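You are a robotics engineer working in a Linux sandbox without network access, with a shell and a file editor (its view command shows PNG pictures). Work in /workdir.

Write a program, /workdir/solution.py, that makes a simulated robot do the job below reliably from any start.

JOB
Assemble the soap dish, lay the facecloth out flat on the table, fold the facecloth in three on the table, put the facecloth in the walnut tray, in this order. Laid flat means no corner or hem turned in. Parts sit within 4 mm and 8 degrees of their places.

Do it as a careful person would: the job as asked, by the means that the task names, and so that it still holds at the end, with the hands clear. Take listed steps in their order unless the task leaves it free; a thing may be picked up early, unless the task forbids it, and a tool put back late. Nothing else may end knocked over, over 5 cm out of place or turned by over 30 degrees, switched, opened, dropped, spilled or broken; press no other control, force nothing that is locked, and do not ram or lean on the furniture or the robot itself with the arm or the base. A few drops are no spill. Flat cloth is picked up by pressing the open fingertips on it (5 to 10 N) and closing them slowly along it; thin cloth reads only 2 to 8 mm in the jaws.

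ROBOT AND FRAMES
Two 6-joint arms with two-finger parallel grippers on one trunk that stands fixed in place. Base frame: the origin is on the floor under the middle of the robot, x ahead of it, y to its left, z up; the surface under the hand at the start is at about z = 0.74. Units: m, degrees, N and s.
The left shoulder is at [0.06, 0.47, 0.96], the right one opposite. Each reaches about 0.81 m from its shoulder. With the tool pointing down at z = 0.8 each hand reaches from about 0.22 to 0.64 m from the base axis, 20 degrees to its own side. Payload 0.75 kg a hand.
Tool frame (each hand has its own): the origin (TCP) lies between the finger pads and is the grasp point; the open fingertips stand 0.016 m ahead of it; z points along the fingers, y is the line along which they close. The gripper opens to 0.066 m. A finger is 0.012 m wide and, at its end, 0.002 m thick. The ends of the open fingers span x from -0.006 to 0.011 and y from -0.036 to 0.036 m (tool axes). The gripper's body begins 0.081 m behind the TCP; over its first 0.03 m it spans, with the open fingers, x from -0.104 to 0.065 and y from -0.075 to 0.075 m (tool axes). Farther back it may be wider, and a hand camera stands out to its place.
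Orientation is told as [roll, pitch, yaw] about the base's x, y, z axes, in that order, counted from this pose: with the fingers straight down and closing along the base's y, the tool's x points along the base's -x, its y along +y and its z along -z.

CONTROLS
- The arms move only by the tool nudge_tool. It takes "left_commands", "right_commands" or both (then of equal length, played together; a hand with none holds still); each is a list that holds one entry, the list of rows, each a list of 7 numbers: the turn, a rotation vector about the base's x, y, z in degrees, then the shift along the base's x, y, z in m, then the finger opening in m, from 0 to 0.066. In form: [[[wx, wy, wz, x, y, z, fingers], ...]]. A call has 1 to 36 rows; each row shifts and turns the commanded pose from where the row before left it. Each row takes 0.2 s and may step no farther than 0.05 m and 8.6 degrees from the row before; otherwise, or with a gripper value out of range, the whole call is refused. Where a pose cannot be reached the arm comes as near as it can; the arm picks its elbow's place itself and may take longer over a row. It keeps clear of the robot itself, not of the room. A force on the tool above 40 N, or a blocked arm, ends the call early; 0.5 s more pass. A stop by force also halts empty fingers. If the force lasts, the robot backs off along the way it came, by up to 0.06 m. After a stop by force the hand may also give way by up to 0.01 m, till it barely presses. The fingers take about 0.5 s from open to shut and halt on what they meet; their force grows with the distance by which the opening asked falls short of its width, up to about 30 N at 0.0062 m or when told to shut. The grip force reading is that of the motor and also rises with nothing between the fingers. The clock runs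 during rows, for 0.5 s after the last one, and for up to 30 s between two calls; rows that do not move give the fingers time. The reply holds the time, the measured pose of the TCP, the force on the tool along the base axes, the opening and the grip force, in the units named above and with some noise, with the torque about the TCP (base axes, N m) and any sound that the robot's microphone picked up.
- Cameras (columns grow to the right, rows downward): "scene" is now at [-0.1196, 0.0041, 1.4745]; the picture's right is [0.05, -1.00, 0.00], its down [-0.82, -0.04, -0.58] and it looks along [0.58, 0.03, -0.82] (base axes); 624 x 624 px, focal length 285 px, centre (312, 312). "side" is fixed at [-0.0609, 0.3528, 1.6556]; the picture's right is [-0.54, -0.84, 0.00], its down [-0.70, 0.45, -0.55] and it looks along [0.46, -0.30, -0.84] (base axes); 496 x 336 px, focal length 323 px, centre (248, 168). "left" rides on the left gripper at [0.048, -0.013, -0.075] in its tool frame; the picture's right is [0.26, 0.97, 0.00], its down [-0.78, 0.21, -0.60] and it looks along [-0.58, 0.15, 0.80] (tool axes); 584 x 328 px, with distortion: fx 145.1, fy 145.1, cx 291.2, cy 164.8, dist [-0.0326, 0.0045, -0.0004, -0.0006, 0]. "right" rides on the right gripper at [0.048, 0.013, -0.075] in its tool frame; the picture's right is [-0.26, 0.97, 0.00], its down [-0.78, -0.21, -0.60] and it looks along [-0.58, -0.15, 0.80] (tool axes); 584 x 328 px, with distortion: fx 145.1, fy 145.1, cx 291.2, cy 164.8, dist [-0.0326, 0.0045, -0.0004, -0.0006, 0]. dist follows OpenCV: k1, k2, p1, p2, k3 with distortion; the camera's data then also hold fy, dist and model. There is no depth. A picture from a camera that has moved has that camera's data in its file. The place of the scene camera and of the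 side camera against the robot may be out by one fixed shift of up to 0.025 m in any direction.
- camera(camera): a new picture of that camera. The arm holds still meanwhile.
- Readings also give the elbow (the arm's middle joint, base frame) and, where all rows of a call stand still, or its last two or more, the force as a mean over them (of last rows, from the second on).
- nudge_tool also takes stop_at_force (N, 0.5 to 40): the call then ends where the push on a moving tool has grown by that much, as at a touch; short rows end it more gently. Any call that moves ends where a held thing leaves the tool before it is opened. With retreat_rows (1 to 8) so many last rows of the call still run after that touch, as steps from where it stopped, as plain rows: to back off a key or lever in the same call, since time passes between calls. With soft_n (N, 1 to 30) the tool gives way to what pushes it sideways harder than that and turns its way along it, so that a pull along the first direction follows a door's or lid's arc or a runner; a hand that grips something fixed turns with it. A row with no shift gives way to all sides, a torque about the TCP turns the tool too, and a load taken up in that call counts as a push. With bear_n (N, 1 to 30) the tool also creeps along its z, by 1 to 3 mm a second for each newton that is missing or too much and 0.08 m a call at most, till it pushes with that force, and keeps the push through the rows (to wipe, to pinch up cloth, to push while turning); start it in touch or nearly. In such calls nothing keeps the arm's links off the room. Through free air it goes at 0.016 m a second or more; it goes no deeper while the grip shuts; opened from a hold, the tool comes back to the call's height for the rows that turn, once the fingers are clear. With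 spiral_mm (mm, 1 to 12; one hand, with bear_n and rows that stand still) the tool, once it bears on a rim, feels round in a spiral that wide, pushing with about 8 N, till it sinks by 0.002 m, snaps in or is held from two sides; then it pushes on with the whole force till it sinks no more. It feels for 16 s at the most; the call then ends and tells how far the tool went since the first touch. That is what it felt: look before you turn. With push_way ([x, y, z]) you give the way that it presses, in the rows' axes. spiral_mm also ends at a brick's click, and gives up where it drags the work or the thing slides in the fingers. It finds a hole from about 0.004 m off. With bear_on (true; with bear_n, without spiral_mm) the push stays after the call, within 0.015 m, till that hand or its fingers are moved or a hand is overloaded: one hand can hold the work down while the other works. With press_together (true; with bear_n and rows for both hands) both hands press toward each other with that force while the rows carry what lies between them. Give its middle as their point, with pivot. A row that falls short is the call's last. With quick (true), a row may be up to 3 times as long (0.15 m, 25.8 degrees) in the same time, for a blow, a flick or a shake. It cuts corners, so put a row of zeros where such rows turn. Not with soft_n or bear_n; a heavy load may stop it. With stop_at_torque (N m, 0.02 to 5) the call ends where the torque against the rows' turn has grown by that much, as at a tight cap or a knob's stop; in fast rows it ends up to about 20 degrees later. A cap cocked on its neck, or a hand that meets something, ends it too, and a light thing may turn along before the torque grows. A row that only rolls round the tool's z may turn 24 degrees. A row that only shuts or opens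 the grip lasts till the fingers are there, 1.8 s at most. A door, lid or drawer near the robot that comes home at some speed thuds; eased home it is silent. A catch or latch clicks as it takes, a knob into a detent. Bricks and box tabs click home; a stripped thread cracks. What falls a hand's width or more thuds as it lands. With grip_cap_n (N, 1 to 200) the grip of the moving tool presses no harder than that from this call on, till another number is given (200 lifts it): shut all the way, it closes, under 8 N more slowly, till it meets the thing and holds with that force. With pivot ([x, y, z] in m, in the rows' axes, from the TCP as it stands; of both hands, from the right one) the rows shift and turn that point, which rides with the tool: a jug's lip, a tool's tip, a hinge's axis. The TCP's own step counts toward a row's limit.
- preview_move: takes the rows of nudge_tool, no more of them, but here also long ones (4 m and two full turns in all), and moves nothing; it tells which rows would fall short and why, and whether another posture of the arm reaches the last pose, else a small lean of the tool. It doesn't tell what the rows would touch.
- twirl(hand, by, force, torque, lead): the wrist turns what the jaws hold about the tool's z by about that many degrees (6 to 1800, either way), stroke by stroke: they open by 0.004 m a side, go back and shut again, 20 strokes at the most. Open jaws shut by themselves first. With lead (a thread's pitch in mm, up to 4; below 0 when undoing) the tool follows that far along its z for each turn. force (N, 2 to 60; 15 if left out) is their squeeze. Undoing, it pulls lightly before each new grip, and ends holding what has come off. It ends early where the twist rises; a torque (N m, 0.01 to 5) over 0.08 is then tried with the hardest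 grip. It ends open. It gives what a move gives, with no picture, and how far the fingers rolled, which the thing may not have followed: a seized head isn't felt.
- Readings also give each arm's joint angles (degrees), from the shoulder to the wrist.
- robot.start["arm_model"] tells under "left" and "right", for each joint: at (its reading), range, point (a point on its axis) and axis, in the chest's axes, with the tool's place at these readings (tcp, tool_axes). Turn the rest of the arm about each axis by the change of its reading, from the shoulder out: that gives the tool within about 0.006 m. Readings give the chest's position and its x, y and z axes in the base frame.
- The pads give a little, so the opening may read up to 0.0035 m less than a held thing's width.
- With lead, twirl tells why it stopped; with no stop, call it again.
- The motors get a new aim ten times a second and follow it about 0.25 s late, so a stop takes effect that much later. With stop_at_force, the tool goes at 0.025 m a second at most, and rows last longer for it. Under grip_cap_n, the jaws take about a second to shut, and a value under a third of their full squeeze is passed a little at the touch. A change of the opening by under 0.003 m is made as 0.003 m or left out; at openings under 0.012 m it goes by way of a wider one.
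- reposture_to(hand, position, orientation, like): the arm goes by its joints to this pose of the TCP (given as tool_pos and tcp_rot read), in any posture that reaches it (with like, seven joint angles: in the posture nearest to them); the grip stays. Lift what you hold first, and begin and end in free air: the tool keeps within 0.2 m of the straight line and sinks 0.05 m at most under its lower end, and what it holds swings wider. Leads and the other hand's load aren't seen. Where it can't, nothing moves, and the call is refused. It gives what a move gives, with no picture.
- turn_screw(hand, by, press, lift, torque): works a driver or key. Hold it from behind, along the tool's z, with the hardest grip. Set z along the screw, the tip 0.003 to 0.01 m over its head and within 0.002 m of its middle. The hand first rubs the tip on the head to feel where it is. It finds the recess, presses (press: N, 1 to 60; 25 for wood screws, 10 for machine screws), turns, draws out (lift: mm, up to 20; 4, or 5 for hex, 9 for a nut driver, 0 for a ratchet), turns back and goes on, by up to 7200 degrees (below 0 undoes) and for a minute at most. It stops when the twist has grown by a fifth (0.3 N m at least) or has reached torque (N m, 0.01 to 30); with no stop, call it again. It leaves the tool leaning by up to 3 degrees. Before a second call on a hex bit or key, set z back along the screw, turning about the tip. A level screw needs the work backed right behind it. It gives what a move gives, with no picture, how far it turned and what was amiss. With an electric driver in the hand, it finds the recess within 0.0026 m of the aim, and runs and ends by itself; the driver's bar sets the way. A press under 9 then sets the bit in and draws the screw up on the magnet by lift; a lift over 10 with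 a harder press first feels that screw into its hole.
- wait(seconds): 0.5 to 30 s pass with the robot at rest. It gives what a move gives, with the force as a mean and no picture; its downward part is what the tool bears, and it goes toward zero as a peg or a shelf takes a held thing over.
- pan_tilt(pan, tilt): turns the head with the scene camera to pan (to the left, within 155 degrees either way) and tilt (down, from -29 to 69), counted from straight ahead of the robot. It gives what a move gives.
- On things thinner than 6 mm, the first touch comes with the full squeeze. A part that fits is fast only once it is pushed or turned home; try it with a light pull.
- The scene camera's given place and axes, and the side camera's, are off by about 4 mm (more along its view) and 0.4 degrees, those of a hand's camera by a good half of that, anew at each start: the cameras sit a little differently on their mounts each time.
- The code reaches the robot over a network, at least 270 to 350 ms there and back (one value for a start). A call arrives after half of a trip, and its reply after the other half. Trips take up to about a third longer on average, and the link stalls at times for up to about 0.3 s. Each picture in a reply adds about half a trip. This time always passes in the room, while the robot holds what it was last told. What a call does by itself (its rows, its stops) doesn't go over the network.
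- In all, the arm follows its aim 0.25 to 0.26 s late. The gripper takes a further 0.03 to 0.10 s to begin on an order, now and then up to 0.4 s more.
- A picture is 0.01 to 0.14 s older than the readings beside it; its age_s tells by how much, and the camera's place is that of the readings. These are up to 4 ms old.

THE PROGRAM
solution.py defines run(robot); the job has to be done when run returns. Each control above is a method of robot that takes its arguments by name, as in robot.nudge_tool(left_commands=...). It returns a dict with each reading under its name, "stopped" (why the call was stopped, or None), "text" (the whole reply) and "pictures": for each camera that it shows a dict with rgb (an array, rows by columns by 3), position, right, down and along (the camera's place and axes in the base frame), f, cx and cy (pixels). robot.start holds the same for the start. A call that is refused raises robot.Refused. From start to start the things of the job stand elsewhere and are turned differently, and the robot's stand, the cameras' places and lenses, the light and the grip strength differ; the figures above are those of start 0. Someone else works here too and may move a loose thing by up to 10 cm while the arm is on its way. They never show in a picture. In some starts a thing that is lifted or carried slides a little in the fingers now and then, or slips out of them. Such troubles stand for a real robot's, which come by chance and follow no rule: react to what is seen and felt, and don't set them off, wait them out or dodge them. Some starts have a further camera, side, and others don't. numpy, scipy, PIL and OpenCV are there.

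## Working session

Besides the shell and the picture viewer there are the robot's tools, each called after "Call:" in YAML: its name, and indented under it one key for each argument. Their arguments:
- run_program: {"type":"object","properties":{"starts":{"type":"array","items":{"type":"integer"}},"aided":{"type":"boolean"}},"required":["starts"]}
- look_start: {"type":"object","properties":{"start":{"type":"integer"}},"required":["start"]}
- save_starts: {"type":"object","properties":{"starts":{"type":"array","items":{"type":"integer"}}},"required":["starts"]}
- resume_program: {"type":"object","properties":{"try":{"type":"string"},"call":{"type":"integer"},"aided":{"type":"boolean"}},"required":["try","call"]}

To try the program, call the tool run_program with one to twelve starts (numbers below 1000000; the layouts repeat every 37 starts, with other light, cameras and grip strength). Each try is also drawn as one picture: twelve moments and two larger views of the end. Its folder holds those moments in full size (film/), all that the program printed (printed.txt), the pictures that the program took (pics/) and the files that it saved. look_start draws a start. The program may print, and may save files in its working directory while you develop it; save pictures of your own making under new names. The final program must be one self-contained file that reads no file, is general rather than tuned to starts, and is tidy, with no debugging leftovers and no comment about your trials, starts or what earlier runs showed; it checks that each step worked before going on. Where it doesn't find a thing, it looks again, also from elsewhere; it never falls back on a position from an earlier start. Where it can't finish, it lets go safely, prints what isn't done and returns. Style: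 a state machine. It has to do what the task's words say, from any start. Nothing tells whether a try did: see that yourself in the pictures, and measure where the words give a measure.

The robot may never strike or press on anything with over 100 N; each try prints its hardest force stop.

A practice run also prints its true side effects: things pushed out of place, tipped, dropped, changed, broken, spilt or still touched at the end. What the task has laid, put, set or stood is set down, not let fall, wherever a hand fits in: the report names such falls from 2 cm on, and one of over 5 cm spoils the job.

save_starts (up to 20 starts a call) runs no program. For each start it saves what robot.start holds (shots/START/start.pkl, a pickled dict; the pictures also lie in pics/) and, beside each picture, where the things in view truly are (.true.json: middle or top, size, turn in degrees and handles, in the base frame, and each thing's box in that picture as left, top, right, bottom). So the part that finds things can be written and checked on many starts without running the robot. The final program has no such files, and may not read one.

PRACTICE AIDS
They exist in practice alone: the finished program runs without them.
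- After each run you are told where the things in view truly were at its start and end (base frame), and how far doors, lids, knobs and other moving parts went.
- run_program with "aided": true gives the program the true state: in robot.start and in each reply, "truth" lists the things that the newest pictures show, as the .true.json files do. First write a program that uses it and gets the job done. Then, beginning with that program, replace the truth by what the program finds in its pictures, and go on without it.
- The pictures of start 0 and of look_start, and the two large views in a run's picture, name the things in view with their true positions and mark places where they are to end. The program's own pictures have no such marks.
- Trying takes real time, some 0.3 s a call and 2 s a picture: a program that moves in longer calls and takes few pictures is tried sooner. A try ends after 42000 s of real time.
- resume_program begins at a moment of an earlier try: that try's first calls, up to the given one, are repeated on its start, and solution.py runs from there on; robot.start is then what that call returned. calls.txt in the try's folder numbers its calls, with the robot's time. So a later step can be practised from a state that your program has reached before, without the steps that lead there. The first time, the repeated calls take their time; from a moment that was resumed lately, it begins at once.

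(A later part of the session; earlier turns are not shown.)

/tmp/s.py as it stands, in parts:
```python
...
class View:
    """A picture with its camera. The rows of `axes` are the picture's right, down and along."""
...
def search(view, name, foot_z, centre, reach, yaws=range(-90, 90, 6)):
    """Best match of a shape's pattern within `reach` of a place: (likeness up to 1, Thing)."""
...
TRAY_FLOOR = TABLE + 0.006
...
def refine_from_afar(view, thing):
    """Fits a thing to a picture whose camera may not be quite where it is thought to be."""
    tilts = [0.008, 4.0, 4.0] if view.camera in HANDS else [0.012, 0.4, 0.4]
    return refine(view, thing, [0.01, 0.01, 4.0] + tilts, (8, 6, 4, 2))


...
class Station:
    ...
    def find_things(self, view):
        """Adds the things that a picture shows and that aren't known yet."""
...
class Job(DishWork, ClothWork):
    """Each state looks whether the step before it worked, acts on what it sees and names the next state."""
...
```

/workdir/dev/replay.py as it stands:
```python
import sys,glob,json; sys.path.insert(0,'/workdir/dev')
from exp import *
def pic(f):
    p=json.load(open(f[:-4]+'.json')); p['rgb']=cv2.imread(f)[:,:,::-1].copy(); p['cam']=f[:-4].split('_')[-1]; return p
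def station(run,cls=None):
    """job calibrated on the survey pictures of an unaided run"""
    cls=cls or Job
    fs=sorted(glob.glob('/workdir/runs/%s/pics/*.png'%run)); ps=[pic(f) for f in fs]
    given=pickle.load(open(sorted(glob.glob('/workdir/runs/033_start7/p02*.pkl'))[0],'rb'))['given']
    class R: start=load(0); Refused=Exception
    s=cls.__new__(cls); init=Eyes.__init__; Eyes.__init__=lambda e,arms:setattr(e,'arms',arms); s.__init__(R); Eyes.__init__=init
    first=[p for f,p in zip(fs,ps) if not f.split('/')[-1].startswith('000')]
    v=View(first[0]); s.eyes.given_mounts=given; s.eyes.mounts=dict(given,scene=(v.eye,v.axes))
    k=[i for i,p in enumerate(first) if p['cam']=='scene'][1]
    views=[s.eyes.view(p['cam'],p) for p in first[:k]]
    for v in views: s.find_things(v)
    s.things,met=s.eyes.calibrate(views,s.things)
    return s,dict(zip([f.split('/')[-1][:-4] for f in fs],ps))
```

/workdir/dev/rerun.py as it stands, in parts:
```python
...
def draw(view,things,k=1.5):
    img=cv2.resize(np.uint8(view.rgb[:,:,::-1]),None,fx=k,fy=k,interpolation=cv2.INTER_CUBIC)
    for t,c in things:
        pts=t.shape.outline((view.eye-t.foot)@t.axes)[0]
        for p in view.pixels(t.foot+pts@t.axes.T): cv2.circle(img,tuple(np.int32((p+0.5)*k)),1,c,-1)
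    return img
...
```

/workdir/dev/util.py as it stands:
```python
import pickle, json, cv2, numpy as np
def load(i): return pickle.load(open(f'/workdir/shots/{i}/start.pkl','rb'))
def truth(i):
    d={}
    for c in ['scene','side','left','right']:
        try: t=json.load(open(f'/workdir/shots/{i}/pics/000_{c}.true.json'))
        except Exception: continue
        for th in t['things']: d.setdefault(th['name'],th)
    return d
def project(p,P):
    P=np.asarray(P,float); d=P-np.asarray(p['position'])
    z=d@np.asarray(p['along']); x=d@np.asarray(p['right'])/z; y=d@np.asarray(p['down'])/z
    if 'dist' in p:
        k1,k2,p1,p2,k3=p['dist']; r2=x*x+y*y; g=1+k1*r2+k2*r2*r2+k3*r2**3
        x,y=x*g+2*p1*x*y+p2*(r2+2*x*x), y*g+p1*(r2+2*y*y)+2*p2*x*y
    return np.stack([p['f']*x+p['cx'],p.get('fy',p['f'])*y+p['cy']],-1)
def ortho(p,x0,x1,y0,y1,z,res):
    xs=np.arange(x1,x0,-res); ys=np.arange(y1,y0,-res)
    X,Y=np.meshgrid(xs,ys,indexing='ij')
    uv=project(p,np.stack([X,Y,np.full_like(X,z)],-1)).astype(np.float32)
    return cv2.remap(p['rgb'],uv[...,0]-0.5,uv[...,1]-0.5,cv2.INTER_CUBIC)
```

Call:
run_program:
  starts: [600,601,602,603,604,605,606,607,608,609,610,611]

```text
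start 600: the program ran to its end; ended at 776 s after 587 calls; force stops 0; side effects: none; picture: runs/072_start600/film.png
truly, at the start (base frame, m): china soap dish middle [0.255, 0.154, 0.755], turned -5.0 degrees; bamboo soap rack middle [0.263, 0.254, 0.756], turned -5.0 degrees; pink rose soap middle [0.27, 0.342, 0.758], turned -5.0 degrees; facecloth middle [0.506, 0.289, 0.757], its own corners [[0.621, 0.295, 0.744], [0.508, 0.332, 0.743], [0.512, 0.355, 0.762], [0.431, 0.147, 0.743]], 35% lying open; table top [0.538, -0.178, 0.74], turned 90.0 degrees; walnut tray top [0.395, -0.378, 0.746], turned 88.0 degrees; grey soap tray middle [0.262, 0.242, 0.746], turned -95.0 degrees; walnut tray middle [0.395, -0.378, 0.753], turned -92.0 degrees
truly, at the end (base frame, m): china soap dish middle [0.255, 0.152, 0.755], turned -4.0 degrees; bamboo soap rack middle [0.255, 0.151, 0.762], turned -5.0 degrees; pink rose soap middle [0.27, 0.341, 0.758], turned -5.0 degrees; facecloth middle [0.506, 0.289, 0.757], its own corners [[0.621, 0.295, 0.744], [0.508, 0.332, 0.743], [0.512, 0.355, 0.762], [0.431, 0.147, 0.743]], 35% lying open; table top [0.538, -0.178, 0.74], turned 90.0 degrees; walnut tray top [0.395, -0.378, 0.746], turned 88.0 degrees; walnut tray middle [0.395, -0.378, 0.753], turned -92.0 degrees
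Stopped: too many attempts to assemble. Not done: assemble the soap dish; lay the facecloth flat; fold it in three; put it in the walnut tray; see that the soap dish is still assembled.

start 601: the program ran to its end; ended at 402 s after 172 calls; force stops 0; side effects: none; picture: runs/072_start601/film.png
truly, at the start (base frame, m): china soap dish middle [0.308, 0.2, 0.755], turned 5.0 degrees; bamboo soap rack middle [0.299, 0.299, 0.756], turned 5.0 degrees; pink rose soap middle [0.292, 0.387, 0.758], turned 5.0 degrees; facecloth middle [0.532, 0.285, 0.758], its own corners [[0.641, 0.263, 0.743], [0.541, 0.331, 0.743], [0.549, 0.347, 0.762], [0.436, 0.159, 0.744]], 35% lying open; table top [0.588, -0.128, 0.74], turned 90.0 degrees; walnut tray top [0.382, -0.323, 0.746], turned 95.0 degrees; grey soap tray middle [0.3, 0.287, 0.746], turned -85.0 degrees; walnut tray middle [0.382, -0.323, 0.753], turned -85.0 degrees
truly, at the end (base frame, m): china soap dish middle [0.308, 0.197, 0.755], turned 5.0 degrees; bamboo soap rack middle [0.307, 0.197, 0.762], turned 5.0 degrees; pink rose soap middle [0.307, 0.195, 0.785], turned 5.0 degrees; facecloth middle [0.382, -0.32, 0.756], its own corners [[0.52, -0.347, 0.766], [0.244, -0.373, 0.766], [0.238, -0.299, 0.755], [0.51, -0.271, 0.772]], 36% lying open; table top [0.588, -0.128, 0.74], turned 90.0 degrees; walnut tray top [0.382, -0.323, 0.746], turned 95.0 degrees
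The job is done.

start 602: the program ran to its end; ended at 405 s after 162 calls; force stops 0; side effects: none; picture: runs/072_start602/film.png
truly, at the start (base frame, m): china soap dish middle [0.311, 0.253, 0.755], turned -3.0 degrees; bamboo soap rack middle [0.315, 0.352, 0.756], turned -3.0 degrees; pink rose soap middle [0.319, 0.44, 0.758], turned -3.0 degrees; facecloth middle [0.543, 0.315, 0.757], its own corners [[0.633, 0.241, 0.743], [0.566, 0.35, 0.743], [0.601, 0.374, 0.763], [0.461, 0.221, 0.743]], 34% lying open; table top [0.588, -0.128, 0.74], turned 90.0 degrees; walnut tray top [0.439, -0.351, 0.746], turned 80.0 degrees; grey soap tray middle [0.315, 0.34, 0.746], turned -93.0 degrees; walnut tray middle [0.439, -0.351, 0.753], turned -100.0 degrees
truly, at the end (base frame, m): china soap dish middle [0.311, 0.251, 0.755], turned -2.0 degrees; bamboo soap rack middle [0.31, 0.251, 0.762], turned -2.0 degrees; pink rose soap middle [0.312, 0.249, 0.785], turned -2.0 degrees; facecloth middle [0.44, -0.359, 0.756], its own corners [[0.58, -0.33, 0.757], [0.308, -0.303, 0.755], [0.291, -0.391, 0.762], [0.562, -0.427, 0.774]], 35% lying open; table top [0.588, -0.128, 0.74], turned 90.0 degrees; walnut tray top [0.439, -0.351, 0.746], turned 80.0 degrees
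The job is done.

start 603: the program ran to its end; ended at 357 s after 161 calls; force stops 0; side effects: none; picture: runs/072_start603/film.png
truly, at the start (base frame, m): china soap dish middle [0.293, 0.243, 0.755], turned 2.0 degrees; bamboo soap rack middle [0.334, 0.325, 0.754], turned -2.0 degrees; pink rose soap middle [0.285, 0.431, 0.758], turned 2.0 degrees; facecloth middle [0.588, 0.295, 0.757], its own corners [[0.707, 0.278, 0.743], [0.597, 0.34, 0.743], [0.595, 0.371, 0.762], [0.503, 0.162, 0.743]], 36% lying open; table top [0.588, -0.129, 0.74], turned 90.0 degrees; walnut tray top [0.435, -0.374, 0.746], turned 83.0 degrees; grey soap tray middle [0.289, 0.331, 0.746], turned -88.0 degrees; walnut tray middle [0.435, -0.374, 0.753], turned -97.0 degrees
truly, at the end (base frame, m): china soap dish middle [0.293, 0.242, 0.755], turned 2.0 degrees; bamboo soap rack middle [0.293, 0.242, 0.762], turned 3.0 degrees; pink rose soap middle [0.293, 0.243, 0.785], turned 3.0 degrees; facecloth middle [0.44, -0.38, 0.755], its own corners [[0.57, -0.435, 0.767], [0.296, -0.413, 0.773], [0.304, -0.33, 0.755], [0.578, -0.344, 0.761]], 35% lying open; table top [0.588, -0.129, 0.74], turned 90.0 degrees; walnut tray top [0.435, -0.374, 0.746], turned 83.0 degrees
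The job is done.

start 604: the program ran to its end; ended at 426 s after 178 calls; force stops 0; side effects: none; picture: runs/072_start604/film.png
truly, at the start (base frame, m): china soap dish middle [0.285, 0.244, 0.755], turned -5.0 degrees; bamboo soap rack middle [0.293, 0.344, 0.756], turned -5.0 degrees; pink rose soap middle [0.301, 0.432, 0.758], turned -5.0 degrees; facecloth middle [0.553, 0.288, 0.757], its own corners [[0.646, 0.232, 0.746], [0.578, 0.329, 0.743], [0.599, 0.366, 0.759], [0.474, 0.187, 0.743]], 36% lying open; table top [0.588, -0.128, 0.74], turned 90.0 degrees; walnut tray top [0.427, -0.375, 0.746], turned 99.0 degrees; grey soap tray middle [0.292, 0.332, 0.746], turned -95.0 degrees; walnut tray middle [0.427, -0.375, 0.753], turned -81.0 degrees
truly, at the end (base frame, m): china soap dish middle [0.285, 0.242, 0.755], turned -5.0 degrees; bamboo soap rack middle [0.285, 0.241, 0.762], turned -4.0 degrees; pink rose soap middle [0.285, 0.24, 0.785], turned -5.0 degrees; facecloth middle [0.429, -0.382, 0.755], its own corners [[0.554, -0.32, 0.755], [0.283, -0.37, 0.757], [0.304, -0.468, 0.754], [0.571, -0.416, 0.768]], 36% lying open; table top [0.588, -0.128, 0.74], turned 90.0 degrees; walnut tray top [0.427, -0.375, 0.746], turned 99.0 degrees
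The job is done.

start 605: the program ran to its end; ended at 370 s after 160 calls; force stops 0; side effects: none; picture: runs/072_start605/film.png
truly, at the start (base frame, m): china soap dish middle [0.295, 0.114, 0.755], turned 5.0 degrees; bamboo soap rack middle [0.287, 0.214, 0.756], turned 5.0 degrees; pink rose soap middle [0.279, 0.302, 0.758], turned 5.0 degrees; facecloth middle [0.582, 0.212, 0.757], its own corners [[0.692, 0.181, 0.747], [0.6, 0.258, 0.743], [0.561, 0.345, 0.768], [0.486, 0.093, 0.744]], 36% lying open; table top [0.588, -0.229, 0.74], turned 90.0 degrees; walnut tray top [0.424, -0.421, 0.746], turned 89.0 degrees; grey soap tray middle [0.287, 0.202, 0.746], turned -85.0 degrees
truly, at the end (base frame, m): china soap dish middle [0.295, 0.112, 0.755], turned 5.0 degrees; bamboo soap rack middle [0.296, 0.112, 0.762], turned 5.0 degrees; pink rose soap middle [0.294, 0.111, 0.785], turned 4.0 degrees; facecloth middle [0.426, -0.41, 0.755], its own corners [[0.555, -0.465, 0.768], [0.28, -0.444, 0.77], [0.289, -0.364, 0.759], [0.565, -0.374, 0.757]], 34% lying open; table top [0.588, -0.229, 0.74], turned 90.0 degrees; walnut tray top [0.424, -0.421, 0.746], turned 89.0 degrees; walnut tray middle [0.424, -0.421, 0.753], turned -91.0 degrees
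The job is done.

start 606: the program ran to its end; ended at 400 s after 176 calls; force stops 0; side effects: none; picture: runs/072_start606/film.png
truly, at the start (base frame, m): china soap dish middle [0.291, 0.114, 0.755], turned -5.0 degrees; bamboo soap rack middle [0.3, 0.214, 0.756], turned -5.0 degrees; pink rose soap middle [0.326, 0.307, 0.758], turned 7.0 degrees; facecloth middle [0.533, 0.204, 0.757], its own corners [[0.655, 0.192, 0.743], [0.535, 0.244, 0.743], [0.547, 0.284, 0.759], [0.506, 0.071, 0.743]], 34% lying open; table top [0.588, -0.228, 0.74], turned 90.0 degrees; walnut tray top [0.42, -0.433, 0.746], turned 96.0 degrees; grey soap tray middle [0.299, 0.202, 0.746], turned -95.0 degrees; walnut tray middle [0.42, -0.433, 0.753], turned -84.0 degrees
truly, at the end (base frame, m): china soap dish middle [0.291, 0.112, 0.755], turned -5.0 degrees; bamboo soap rack middle [0.292, 0.113, 0.762], turned -5.0 degrees; pink rose soap middle [0.293, 0.111, 0.785], turned -5.0 degrees; facecloth middle [0.414, -0.424, 0.759], its own corners [[0.541, -0.381, 0.777], [0.275, -0.401, 0.774], [0.279, -0.493, 0.758], [0.55, -0.475, 0.756]], 34% lying open; table top [0.588, -0.228, 0.74], turned 90.0 degrees; walnut tray top [0.42, -0.433, 0.746], turned 96.0 degrees; walnut tray middle [0.42, -0.433, 0.753], turned -84.0 degrees
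The job is done.

start 607: the program ran to its end; ended at 410 s after 173 calls; force stops 0; side effects: none; picture: runs/072_start607/film.png
truly, at the start (base frame, m): china soap dish middle [0.313, 0.167, 0.755], turned -3.0 degrees; bamboo soap rack middle [0.318, 0.267, 0.756], turned -3.0 degrees; pink rose soap middle [0.292, 0.364, 0.758], turned -3.0 degrees; facecloth middle [0.504, 0.31, 0.758], its own corners [[0.614, 0.284, 0.746], [0.521, 0.359, 0.743], [0.519, 0.373, 0.759], [0.408, 0.186, 0.744]], 35% lying open; table top [0.588, -0.178, 0.74], turned 90.0 degrees; walnut tray top [0.407, -0.371, 0.746], turned 75.0 degrees; grey soap tray middle [0.318, 0.255, 0.746], turned -93.0 degrees
truly, at the end (base frame, m): china soap dish middle [0.313, 0.166, 0.755], turned -3.0 degrees; bamboo soap rack middle [0.313, 0.165, 0.762], turned -3.0 degrees; pink rose soap middle [0.313, 0.165, 0.785], turned -4.0 degrees; facecloth middle [0.41, -0.365, 0.755], its own corners [[0.285, -0.288, 0.759], [0.551, -0.358, 0.759], [0.529, -0.44, 0.767], [0.267, -0.363, 0.771]], 36% lying open; table top [0.588, -0.178, 0.74], turned 90.0 degrees; walnut tray top [0.407, -0.371, 0.746], turned 75.0 degrees
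The job is done.

start 608: the program ran to its end; ended at 361 s after 154 calls; force stops 0; side effects: none; picture: runs/072_start608/film.png
truly, at the start (base frame, m): china soap dish middle [0.303, 0.21, 0.755], turned -2.0 degrees; bamboo soap rack middle [0.305, 0.31, 0.756], turned -2.0 degrees; pink rose soap middle [0.308, 0.398, 0.758], turned -2.0 degrees; facecloth middle [0.531, 0.329, 0.757], its own corners [[0.639, 0.297, 0.743], [0.552, 0.369, 0.743], [0.558, 0.416, 0.757], [0.437, 0.221, 0.743]], 34% lying open; table top [0.588, -0.129, 0.74], turned 90.0 degrees; walnut tray top [0.415, -0.364, 0.746], turned 97.0 degrees; grey soap tray middle [0.305, 0.298, 0.746], turned -92.0 degrees; walnut tray middle [0.415, -0.364, 0.753], turned -83.0 degrees
truly, at the end (base frame, m): china soap dish middle [0.303, 0.207, 0.755], turned -1.0 degrees; bamboo soap rack middle [0.303, 0.207, 0.762], turned -1.0 degrees; pink rose soap middle [0.302, 0.207, 0.785], turned -2.0 degrees; facecloth middle [0.426, -0.352, 0.756], its own corners [[0.564, -0.393, 0.769], [0.29, -0.42, 0.764], [0.286, -0.325, 0.757], [0.555, -0.296, 0.759]], 35% lying open; table top [0.588, -0.129, 0.74], turned 90.0 degrees; walnut tray top [0.415, -0.364, 0.746], turned 97.0 degrees
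The job is done.

start 609: the program ran to its end; ended at 447 s after 188 calls; force stops 0; side effects: none; picture: runs/072_start609/film.png
truly, at the start (base frame, m): china soap dish middle [0.283, 0.174, 0.755], turned -7.0 degrees; bamboo soap rack middle [0.295, 0.274, 0.756], turned -7.0 degrees; pink rose soap middle [0.306, 0.361, 0.758], turned -7.0 degrees; facecloth middle [0.503, 0.297, 0.757], its own corners [[0.624, 0.28, 0.745], [0.519, 0.34, 0.743], [0.443, 0.433, 0.76], [0.407, 0.173, 0.744]], 40% lying open; table top [0.588, -0.178, 0.74], turned 90.0 degrees; walnut tray top [0.409, -0.395, 0.746], turned 69.0 degrees; grey soap tray middle [0.293, 0.262, 0.746], turned -97.0 degrees; walnut tray middle [0.409, -0.395, 0.753], turned -111.0 degrees
truly, at the end (base frame, m): china soap dish middle [0.282, 0.17, 0.755], turned -7.0 degrees; bamboo soap rack middle [0.28, 0.17, 0.762], turned -6.0 degrees; pink rose soap middle [0.281, 0.168, 0.785], turned -6.0 degrees; facecloth middle [0.412, -0.414, 0.756], its own corners [[0.553, -0.405, 0.755], [0.289, -0.339, 0.761], [0.265, -0.427, 0.768], [0.527, -0.497, 0.774]], 35% lying open; table top [0.588, -0.178, 0.74], turned 90.0 degrees; walnut tray top [0.409, -0.395, 0.746], turned 69.0 degrees
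The job is done.

start 610: the program ran to its end; ended at 305 s after 138 calls; force stops 0; side effects: none; picture: runs/072_start610/film.png
truly, at the start (base frame, m): china soap dish middle [0.264, 0.059, 0.755], turned 7.0 degrees; bamboo soap rack middle [0.252, 0.158, 0.756], turned 7.0 degrees; pink rose soap middle [0.241, 0.246, 0.758], turned 7.0 degrees; facecloth middle [0.494, 0.168, 0.757], its own corners [[0.607, 0.157, 0.744], [0.498, 0.213, 0.743], [0.438, 0.293, 0.772], [0.414, 0.03, 0.743]], 38% lying open; table top [0.538, -0.279, 0.74], turned 90.0 degrees; walnut tray top [0.396, -0.516, 0.746], turned 92.0 degrees; grey soap tray middle [0.253, 0.147, 0.746], turned -83.0 degrees
truly, at the end (base frame, m): china soap dish middle [0.264, 0.058, 0.755], turned 7.0 degrees; bamboo soap rack middle [0.265, 0.057, 0.762], turned 7.0 degrees; pink rose soap middle [0.265, 0.056, 0.785], turned 7.0 degrees; facecloth middle [0.404, -0.512, 0.755], its own corners [[0.535, -0.556, 0.767], [0.259, -0.55, 0.772], [0.268, -0.469, 0.758], [0.536, -0.466, 0.762]], 35% lying open; table top [0.538, -0.279, 0.74], turned 90.0 degrees; walnut tray top [0.396, -0.516, 0.746], turned 92.0 degrees; walnut tray middle [0.396, -0.516, 0.753], turned -88.0 degrees
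The job is done.

start 611: the program ran to its end; ended at 386 s after 162 calls; force stops 0; side effects: none; picture: runs/072_start611/film.png
truly, at the start (base frame, m): china soap dish middle [0.298, 0.241, 0.755], turned -3.0 degrees; bamboo soap rack middle [0.304, 0.341, 0.756], turned -3.0 degrees; pink rose soap middle [0.309, 0.429, 0.758], turned -3.0 degrees; facecloth middle [0.555, 0.246, 0.758], its own corners [[0.702, 0.224, 0.743], [0.556, 0.296, 0.743], [0.567, 0.338, 0.766], [0.529, 0.116, 0.743]], 34% lying open; table top [0.588, -0.129, 0.74], turned 90.0 degrees; walnut tray top [0.419, -0.367, 0.746], turned 78.0 degrees; grey soap tray middle [0.303, 0.329, 0.746], turned -93.0 degrees
truly, at the end (base frame, m): china soap dish middle [0.298, 0.239, 0.755], turned -3.0 degrees; bamboo soap rack middle [0.298, 0.239, 0.762], turned -3.0 degrees; pink rose soap middle [0.297, 0.239, 0.785], turned -4.0 degrees; facecloth middle [0.422, -0.365, 0.756], its own corners [[0.56, -0.343, 0.756], [0.288, -0.309, 0.756], [0.271, -0.387, 0.767], [0.539, -0.439, 0.776]], 36% lying open; table top [0.588, -0.129, 0.74], turned 90.0 degrees; walnut tray top [0.419, -0.367, 0.746], turned 78.0 degrees
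The job is done.
```

```bash
cd /workdir/dev && cat t_re.py rerun.py && head -120 ../runs/072_start600/calls.txt | cut -c1-150 | tail -85
```

```text
from rerun import *
s=rig(sys.argv[1])
try:
    for i in range(18):
        print('== assemble',s.queue[0]); r=s.assemble()
        if r!='assemble': print(r); break
except Out as e: print(e)
"""replays the assembly logic on the pictures of an unaided run"""
from replay import *
class Out(Exception): pass
def rig(run,cls=None,after=None):
    s,P=station(run,cls)
    keys=[k for k in P if not k.startswith('000')]
    scenes=[k for k in keys if k.endswith('scene')]
    s.queue=keys[keys.index(scenes[1])+1:]; s.P=P; s.last=None; s.key=None
    a=s.arms; a.q=None
    def look(camera):
        if not s.queue or not s.queue[0].endswith(camera): raise Out('%s wanted, %s next'%(camera,s.queue[:1]))
        s.key=s.queue.pop(0); v=s.eyes.view(camera,P[s.key]); s.last=v
        if camera=='left': a.q=v.joints
        if after: after(s,v)
        return v
    def go(goals,**k):
        if 'left' in goals:
            a.q=inverse('left',*goals['left'])-a.offsets['left']
            if s.queue and s.queue[0].endswith('left'):
                q=s.eyes.view('left',P[s.queue[0]]).joints
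                if np.linalg.norm(forward('left',q)[0]-forward('left',a.q)[0])<0.012: a.q=q
        return True
    s.eyes.look=look; a.go=go; a.joints=lambda h:a.q; a.jaws=lambda *x,**k:True
    s.grips=lambda n:True
    return s
def draw(view,things,k=1.5):
    img=cv2.resize(np.uint8(view.rgb[:,:,::-1]),None,fx=k,fy=k,interpolation=cv2.INTER_CUBIC)
    for t,c in things:
        pts=t.shape.outline((view.eye-t.foot)@t.axes)[0]
        for p in view.pixels(t.foot+pts@t.axes.T): cv2.circle(img,tuple(np.int32((p+0.5)*k)),1,c,-1)
    return img
def sheet(ims,cols,f='/workdir/view/s.png'):
    ims=ims+[ims[0]*0]*(-len(ims)%cols)
    cv2.imwrite(f,np.vstack([np.hstack(ims[i:i+cols]) for i in range(0,len(ims),cols)]))
36 77.9 s nudge_tool
37 79.2 s wait
38 79.5 s camera
39 80.9 s nudge_tool
40 82.2 s wait
41 82.6 s camera
42 84.8 s nudge_tool
43 86.2 s wait
44 86.5 s camera
45 88.3 s nudge_tool
46 89.7 s wait
47 90.0 s camera
48 91.9 s nudge_tool
49 93.4 s nudge_tool
50 95.0 s nudge_tool
51 96.3 s wait
52 96.7 s camera
53 99.1 s nudge_tool
54 100.4 s wait
55 100.8 s camera
56 102.9 s nudge_tool
57 104.2 s wait
58 104.7 s camera
59 106.3 s nudge_tool
60 107.7 s wait
61 108.1 s camera
62 109.9 s nudge_tool
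63 111.2 s wait
64 113.2 s nudge_tool
65 114.8 s nudge_tool
66 116.1 s wait
67 116.4 s camera
68 118.3 s nudge_tool
69 119.7 s wait
70 120.0 s camera
71 121.8 s nudge_tool
72 123.2 s wait
73 123.6 s camera
74 124.9 s nudge_tool
75 126.3 s wait
76 126.6 s camera
77 128.7 s nudge_tool
78 130.0 s wait
79 130.3 s camera
80 132.0 s nudge_tool
81 133.3 s wait
82 133.7 s camera
83 135.6 s nudge_tool
84 137.1 s nudge_tool
85 138.3 s nudge_tool
86 139.7 s wait
87 140.0 s camera
88 142.0 s nudge_tool
89 143.4 s wait
90 143.8 s camera
91 145.4 s nudge_tool
92 146.7 s wait
93 147.1 s camera
94 149.1 s nudge_tool
95 150.5 s wait
96 152.4 s nudge_tool
97 153.9 s nudge_tool
98 155.3 s wait
99 155.6 s camera
100 157.5 s nudge_tool
101 158.9 s wait
102 159.4 s camera
103 161.1 s nudge_tool
104 162.5 s wait
105 162.8 s camera
106 164.0 s nudge_tool
107 165.4 s wait
108 165.8 s camera
109 167.9 s nudge_tool
110 169.3 s wait
111 169.6 s camera
112 171.4 s nudge_tool
113 172.8 s wait
114 173.1 s camera
115 174.8 s nudge_tool
116 176.3 s nudge_tool
117 177.5 s nudge_tool
118 178.8 s wait
119 179.2 s camera
120 181.2 s nudge_tool
```

View /workdir/runs/072_start600/film.png

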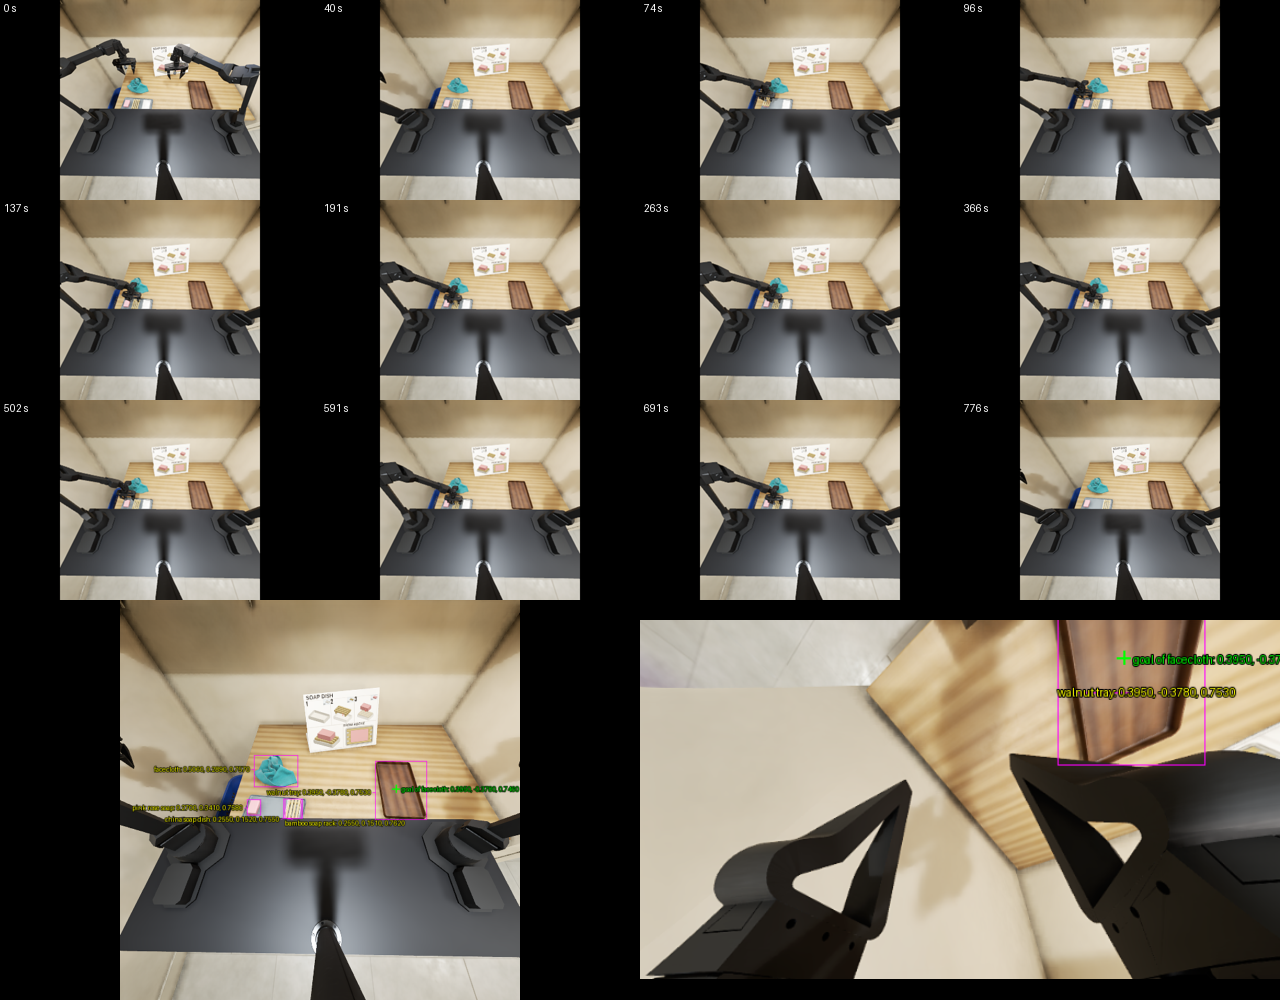

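```bash
cd /workdir/dev && OMP_NUM_THREADS=1 timeout 500 python3 t_re.py 072_start600 2>&1 | head -90
```

```text
== assemble 023_left
      soap [278.5 328.3 772. ] yaw -4.5 tilt 0.0 quality 0.54
      looked for soap left [0.266 0.33  0.772]
      looked for dish left None
      soap [272.9 316.5 772. ] yaw -4.0 tilt 0.0 quality 0.66
      dish [263.3 339.5 746.2] yaw -5.0 tilt 0.0 quality 0.85
      rack [268.7 252.7 746.6] yaw -4.6 tilt 0.1 quality 0.99
      rack [268.1 263.2 747.1] yaw -4.8 tilt 0.1 quality 0.45
== assemble 045_left
      soap [277.9 315.5 746. ] yaw -4.1 tilt 0.0 quality 0.49
      looked for soap left None
      looked for dish left None
      soap [291.8 315.3 746. ] yaw -4.0 tilt 0.0 quality 0.48
scene wanted, ['056_left'] next
```

```bash
cd /workdir/dev && cat replay.py && ls ../runs/072_start600/pics | grep png | head -60 | tr '\n' ' ' && python3 - <<'E'
import cv2,glob,numpy as np
fs=sorted(glob.glob('/workdir/runs/072_start600/pics/*_left.png'))[1:21]
ims=[]
for f in fs:
    im=cv2.imread(f); im=cv2.resize(im,None,fx=0.7,fy=0.7,interpolation=cv2.INTER_AREA); cv2.putText(im,f[-12:-9],(5,20),0,0.7,(0,0,255),2); ims.append(im)
cv2.imwrite('/workdir/view/s.png',np.vstack([np.hstack(ims[i:i+4]) for i in range(0,20,4)]))
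E
```

```text
import sys,glob,json; sys.path.insert(0,'/workdir/dev')
from exp import *
def pic(f):
    p=json.load(open(f[:-4]+'.json')); p['rgb']=cv2.imread(f)[:,:,::-1].copy(); p['cam']=f[:-4].split('_')[-1]; return p
def station(run,cls=None):
    """job calibrated on the survey pictures of an unaided run"""
    cls=cls or Job
    fs=sorted(glob.glob('/workdir/runs/%s/pics/*.png'%run)); ps=[pic(f) for f in fs]
    given=pickle.load(open(sorted(glob.glob('/workdir/runs/033_start7/p02*.pkl'))[0],'rb'))['given']
    class R: start=load(0); Refused=Exception
    s=cls.__new__(cls); init=Eyes.__init__; Eyes.__init__=lambda e,arms:setattr(e,'arms',arms); s.__init__(R); Eyes.__init__=init
    first=[p for f,p in zip(fs,ps) if not f.split('/')[-1].startswith('000')]
    v=View(first[0]); s.eyes.given_mounts=given; s.eyes.mounts=dict(given,scene=(v.eye,v.axes))
    k=[i for i,p in enumerate(first) if p['cam']=='scene'][1]
    views=[s.eyes.view(p['cam'],p) for p in first[:k]]
    for v in views: s.find_things(v)
    s.things,met=s.eyes.calibrate(views,s.things)
    return s,dict(zip([f.split('/')[-1][:-4] for f in fs],ps))
000_left.png 000_right.png 000_scene.png 000_side.png 003_scene.png 006_left.png 007_right.png 009_left.png 010_right.png 013_left.png 016_right.png 019_scene.png 023_left.png 027_left.png 030_left.png 034_left.png 041_left.png 045_left.png 048_left.png 052_left.png 056_left.png 059_left.png 066_left.png 069_left.png 073_left.png 076_left.png 084_left.png 087_left.png 091_left.png 094_left.png 098_left.png 101_left.png 107_left.png 110_left.png 114_left.png 121_left.png 124_left.png 128_left.png 131_left.png 134_left.png 138_left.png 143_left.png 147_left.png 150_left.png 157_left.png 160_left.png 163_left.png 167_left.png 170_left.png 178_left.png 181_left.png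 185_left.png 191_left.png 195_left.png 198_left.png 201_left.png 204_left.png 208_left.png 213_left.png 216_left.png 
```

View /workdir/view/s.png

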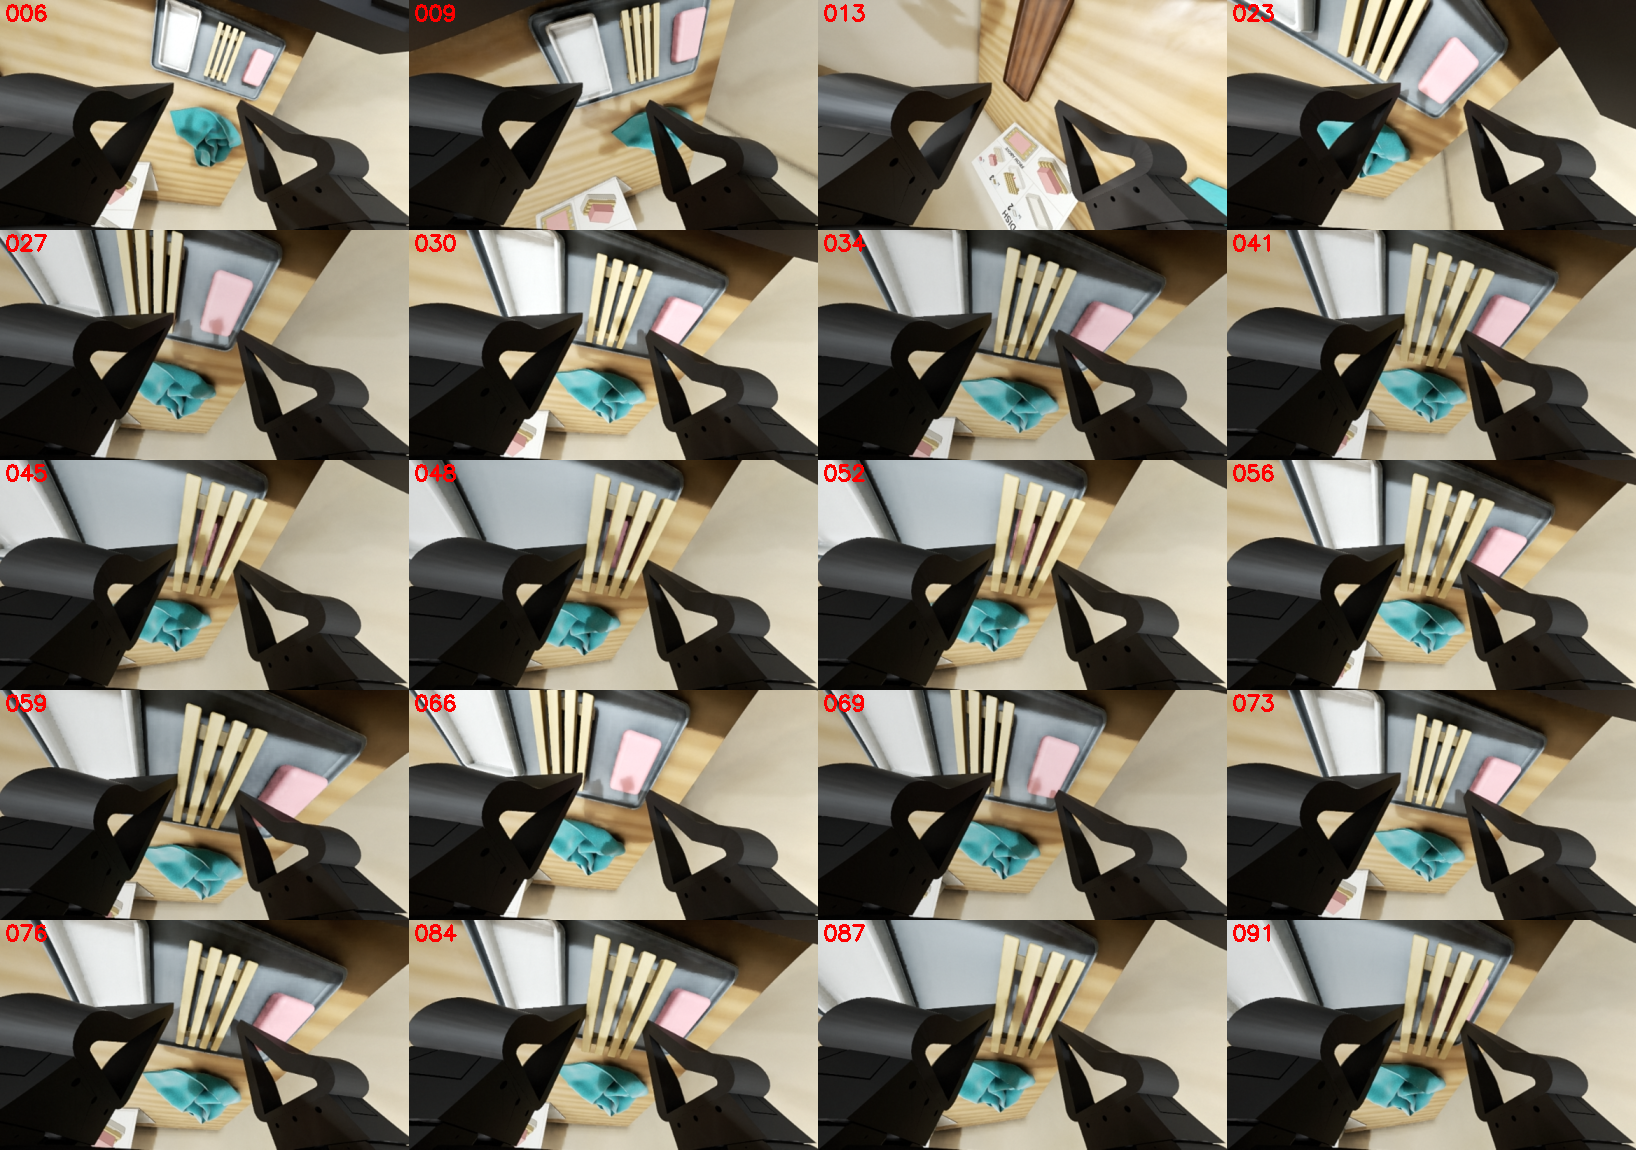

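```bash
cd /workdir/dev && cat > t_600.py <<'E'
from rerun import *
run=sys.argv[1]
v=View(pic('/workdir/runs/%s/pics/003_scene.png'%run)); v.camera='scene'
s=Job.__new__(Job); s.things={}
s.find_things(v)
for n,t in s.things.items(): print(n,t.foot.round(3),round(t.yaw))
for n,c in (('dish',(0.255,0.154)),('dish',(0.27,0.342)),('soap',(0.27,0.342)),('soap',(0.255,0.154)),('rack',(0.263,0.254))):
    l,t=search(v,n,TRAY_FLOOR,c,0.03); print(n,c,round(l,2),t.foot.round(3),round(refine_from_afar(v,t)[0],2))
im=draw(v,[(s.things[n],c) for n,c in (('dish',(255,0,0)),('soap',(0,0,255)),('rack',(0,160,0)))],6)
cv2.imwrite('/workdir/view/s.png',im[1400:2200,900:2100])
E
python3 t_600.py 072_start600; cat t_things.py t_find.py | head -70; ls ../shots | wc -l
```

```text
soap [0.269 0.321 0.746] -6
dish [0.273 0.397 0.746] 0
rack [0.27  0.239 0.746] -6
grey tray [0.269 0.226 0.74 ] -3
walnut tray [ 0.4  -0.4   0.74] -3
dish (0.255, 0.154) 0.58 [0.273 0.136 0.746] 0.92
dish (0.27, 0.342) 0.5 [0.25  0.372 0.746] 0.55
soap (0.27, 0.342) 0.73 [0.27  0.322 0.746] 0.93
soap (0.255, 0.154) 0.36 [0.245 0.138 0.746] 0.04
rack (0.263, 0.254) 0.52 [0.271 0.239 0.746] 0.99
import sys,glob; sys.path.insert(0,'/workdir/dev')
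from exp import *
from t_out import files
cols=int(sys.argv[3]) if len(sys.argv)>3 else 3
ims=[]
for f in files(sys.argv[1],sys.argv[2]):
    p=pickle.load(open(f,'rb')); v=view_of(p); k=2
    im=cv2.resize(p['rgb'],None,fx=k,fy=k,interpolation=cv2.INTER_CUBIC)
    if len(sys.argv)<=4:
      for t in p['things'].values():
        pts=t.shape.outline((v.eye-t.foot)@t.axes)[0]
        for q in v.pixels(t.foot+pts@t.axes.T): cv2.circle(im,tuple(int(x) for x in np.clip((q+0.5)*k,-1e4,1e4)),1,(0,255,0),-1)
    if p['cam']!='scene': im=im[:,112*k:472*k]
    W=1500//cols; im=cv2.resize(im,(W,int(W*328/360)),interpolation=cv2.INTER_AREA)
    cv2.putText(im,f.split('/')[-2].split('start')[-1]+' '+f.split('/')[-1][1:-4],(5,15),0,0.45,(255,255,0),1); ims.append(im)
while len(ims)%cols: ims.append(np.zeros_like(ims[0]))
cv2.imwrite('/workdir/view/s.png',np.vstack([np.hstack(ims[i:i+cols]) for i in range(0,len(ims),cols)])[:,:,::-1]); print(len(ims))
import sys,glob; sys.path.insert(0,'/workdir/dev')
from exp import *
from util import truth
N={'dish':'china soap dish','rack':'bamboo soap rack','soap':'pink rose soap','grey tray':'grey soap tray','walnut tray':'walnut tray'}
def rep(tag,v,T):
    s=Station.__new__(Station); s.things={}; s.find_things(v); out=[]
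    for n,m in N.items():
        if m not in T: continue
        c=np.array(T[m].get('centre',T[m].get('top')))
        e=np.linalg.norm((s.things[n].foot-c)[:2]) if n in s.things else None
        if e is None or e>0.04: out.append((n,e and round(e,2)))
    print(tag,out)
for i in range(int(sys.argv[1]),40,2): rep(i,View(load(i)['pictures']['scene']),truth(i))
if sys.argv[1]=='0':
    p=pickle.load(open('runs/026_start18/p000_scene_.pkl','rb')); rep('18 aside',View(p),truth(18))
42
```

View /workdir/view/s.png

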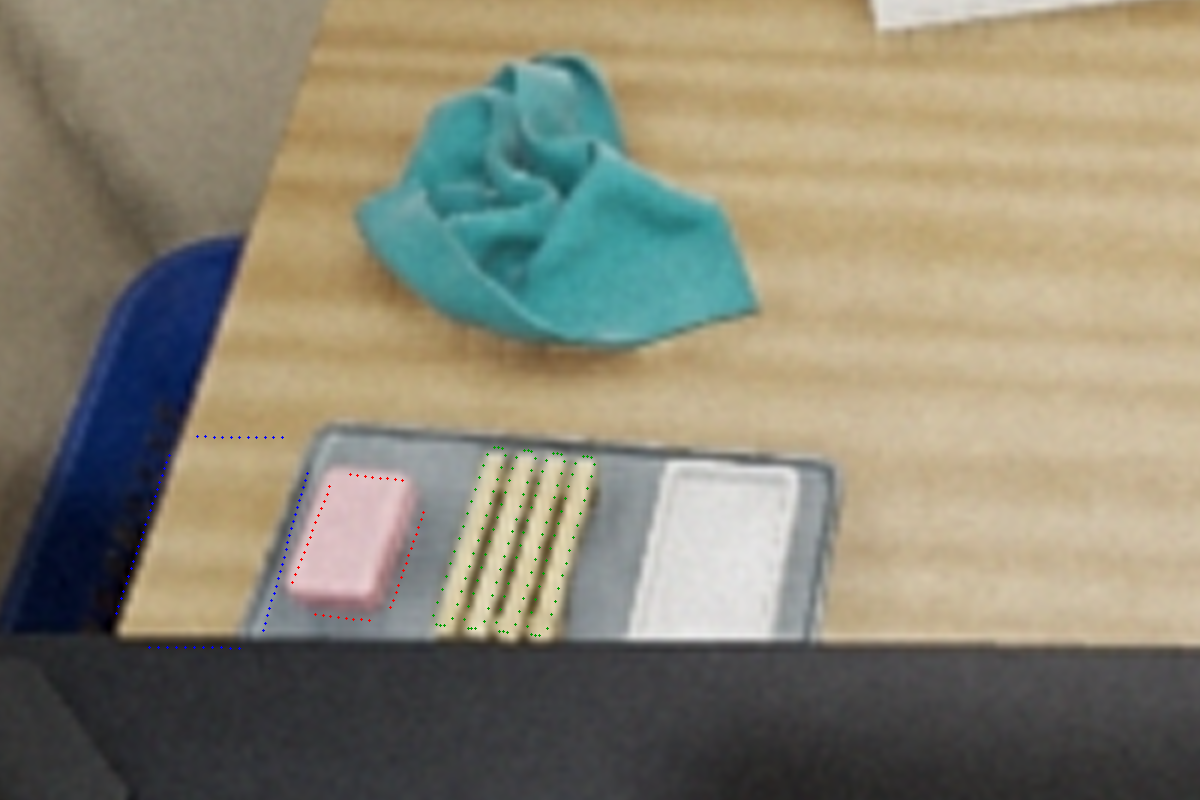

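```bash
cd /workdir/dev && python3 - <<'E'
import cv2,glob,numpy as np
fs=sorted(glob.glob('/workdir/runs/072_start600/pics/*.png'))
print(len(fs),[f[-13:-4] for f in fs if 'left' not in f])
fs=[f for f in fs if 'left' in f][-72:]
ims=[]
for f in fs:
    im=cv2.imread(f)[:250,110:520]; im=cv2.resize(im,None,fx=0.5,fy=0.5,interpolation=cv2.INTER_AREA); cv2.putText(im,f[-12:-9],(5,20),0,0.6,(0,0,255),2); ims.append(im)
cv2.imwrite('/workdir/view/s.png',np.vstack([np.hstack(ims[i:i+8]) for i in range(0,72,8)]))
E
```

```text
170 ['000_right', '000_scene', '/000_side', '003_scene', '007_right', '010_right', '016_right', '019_scene']
```

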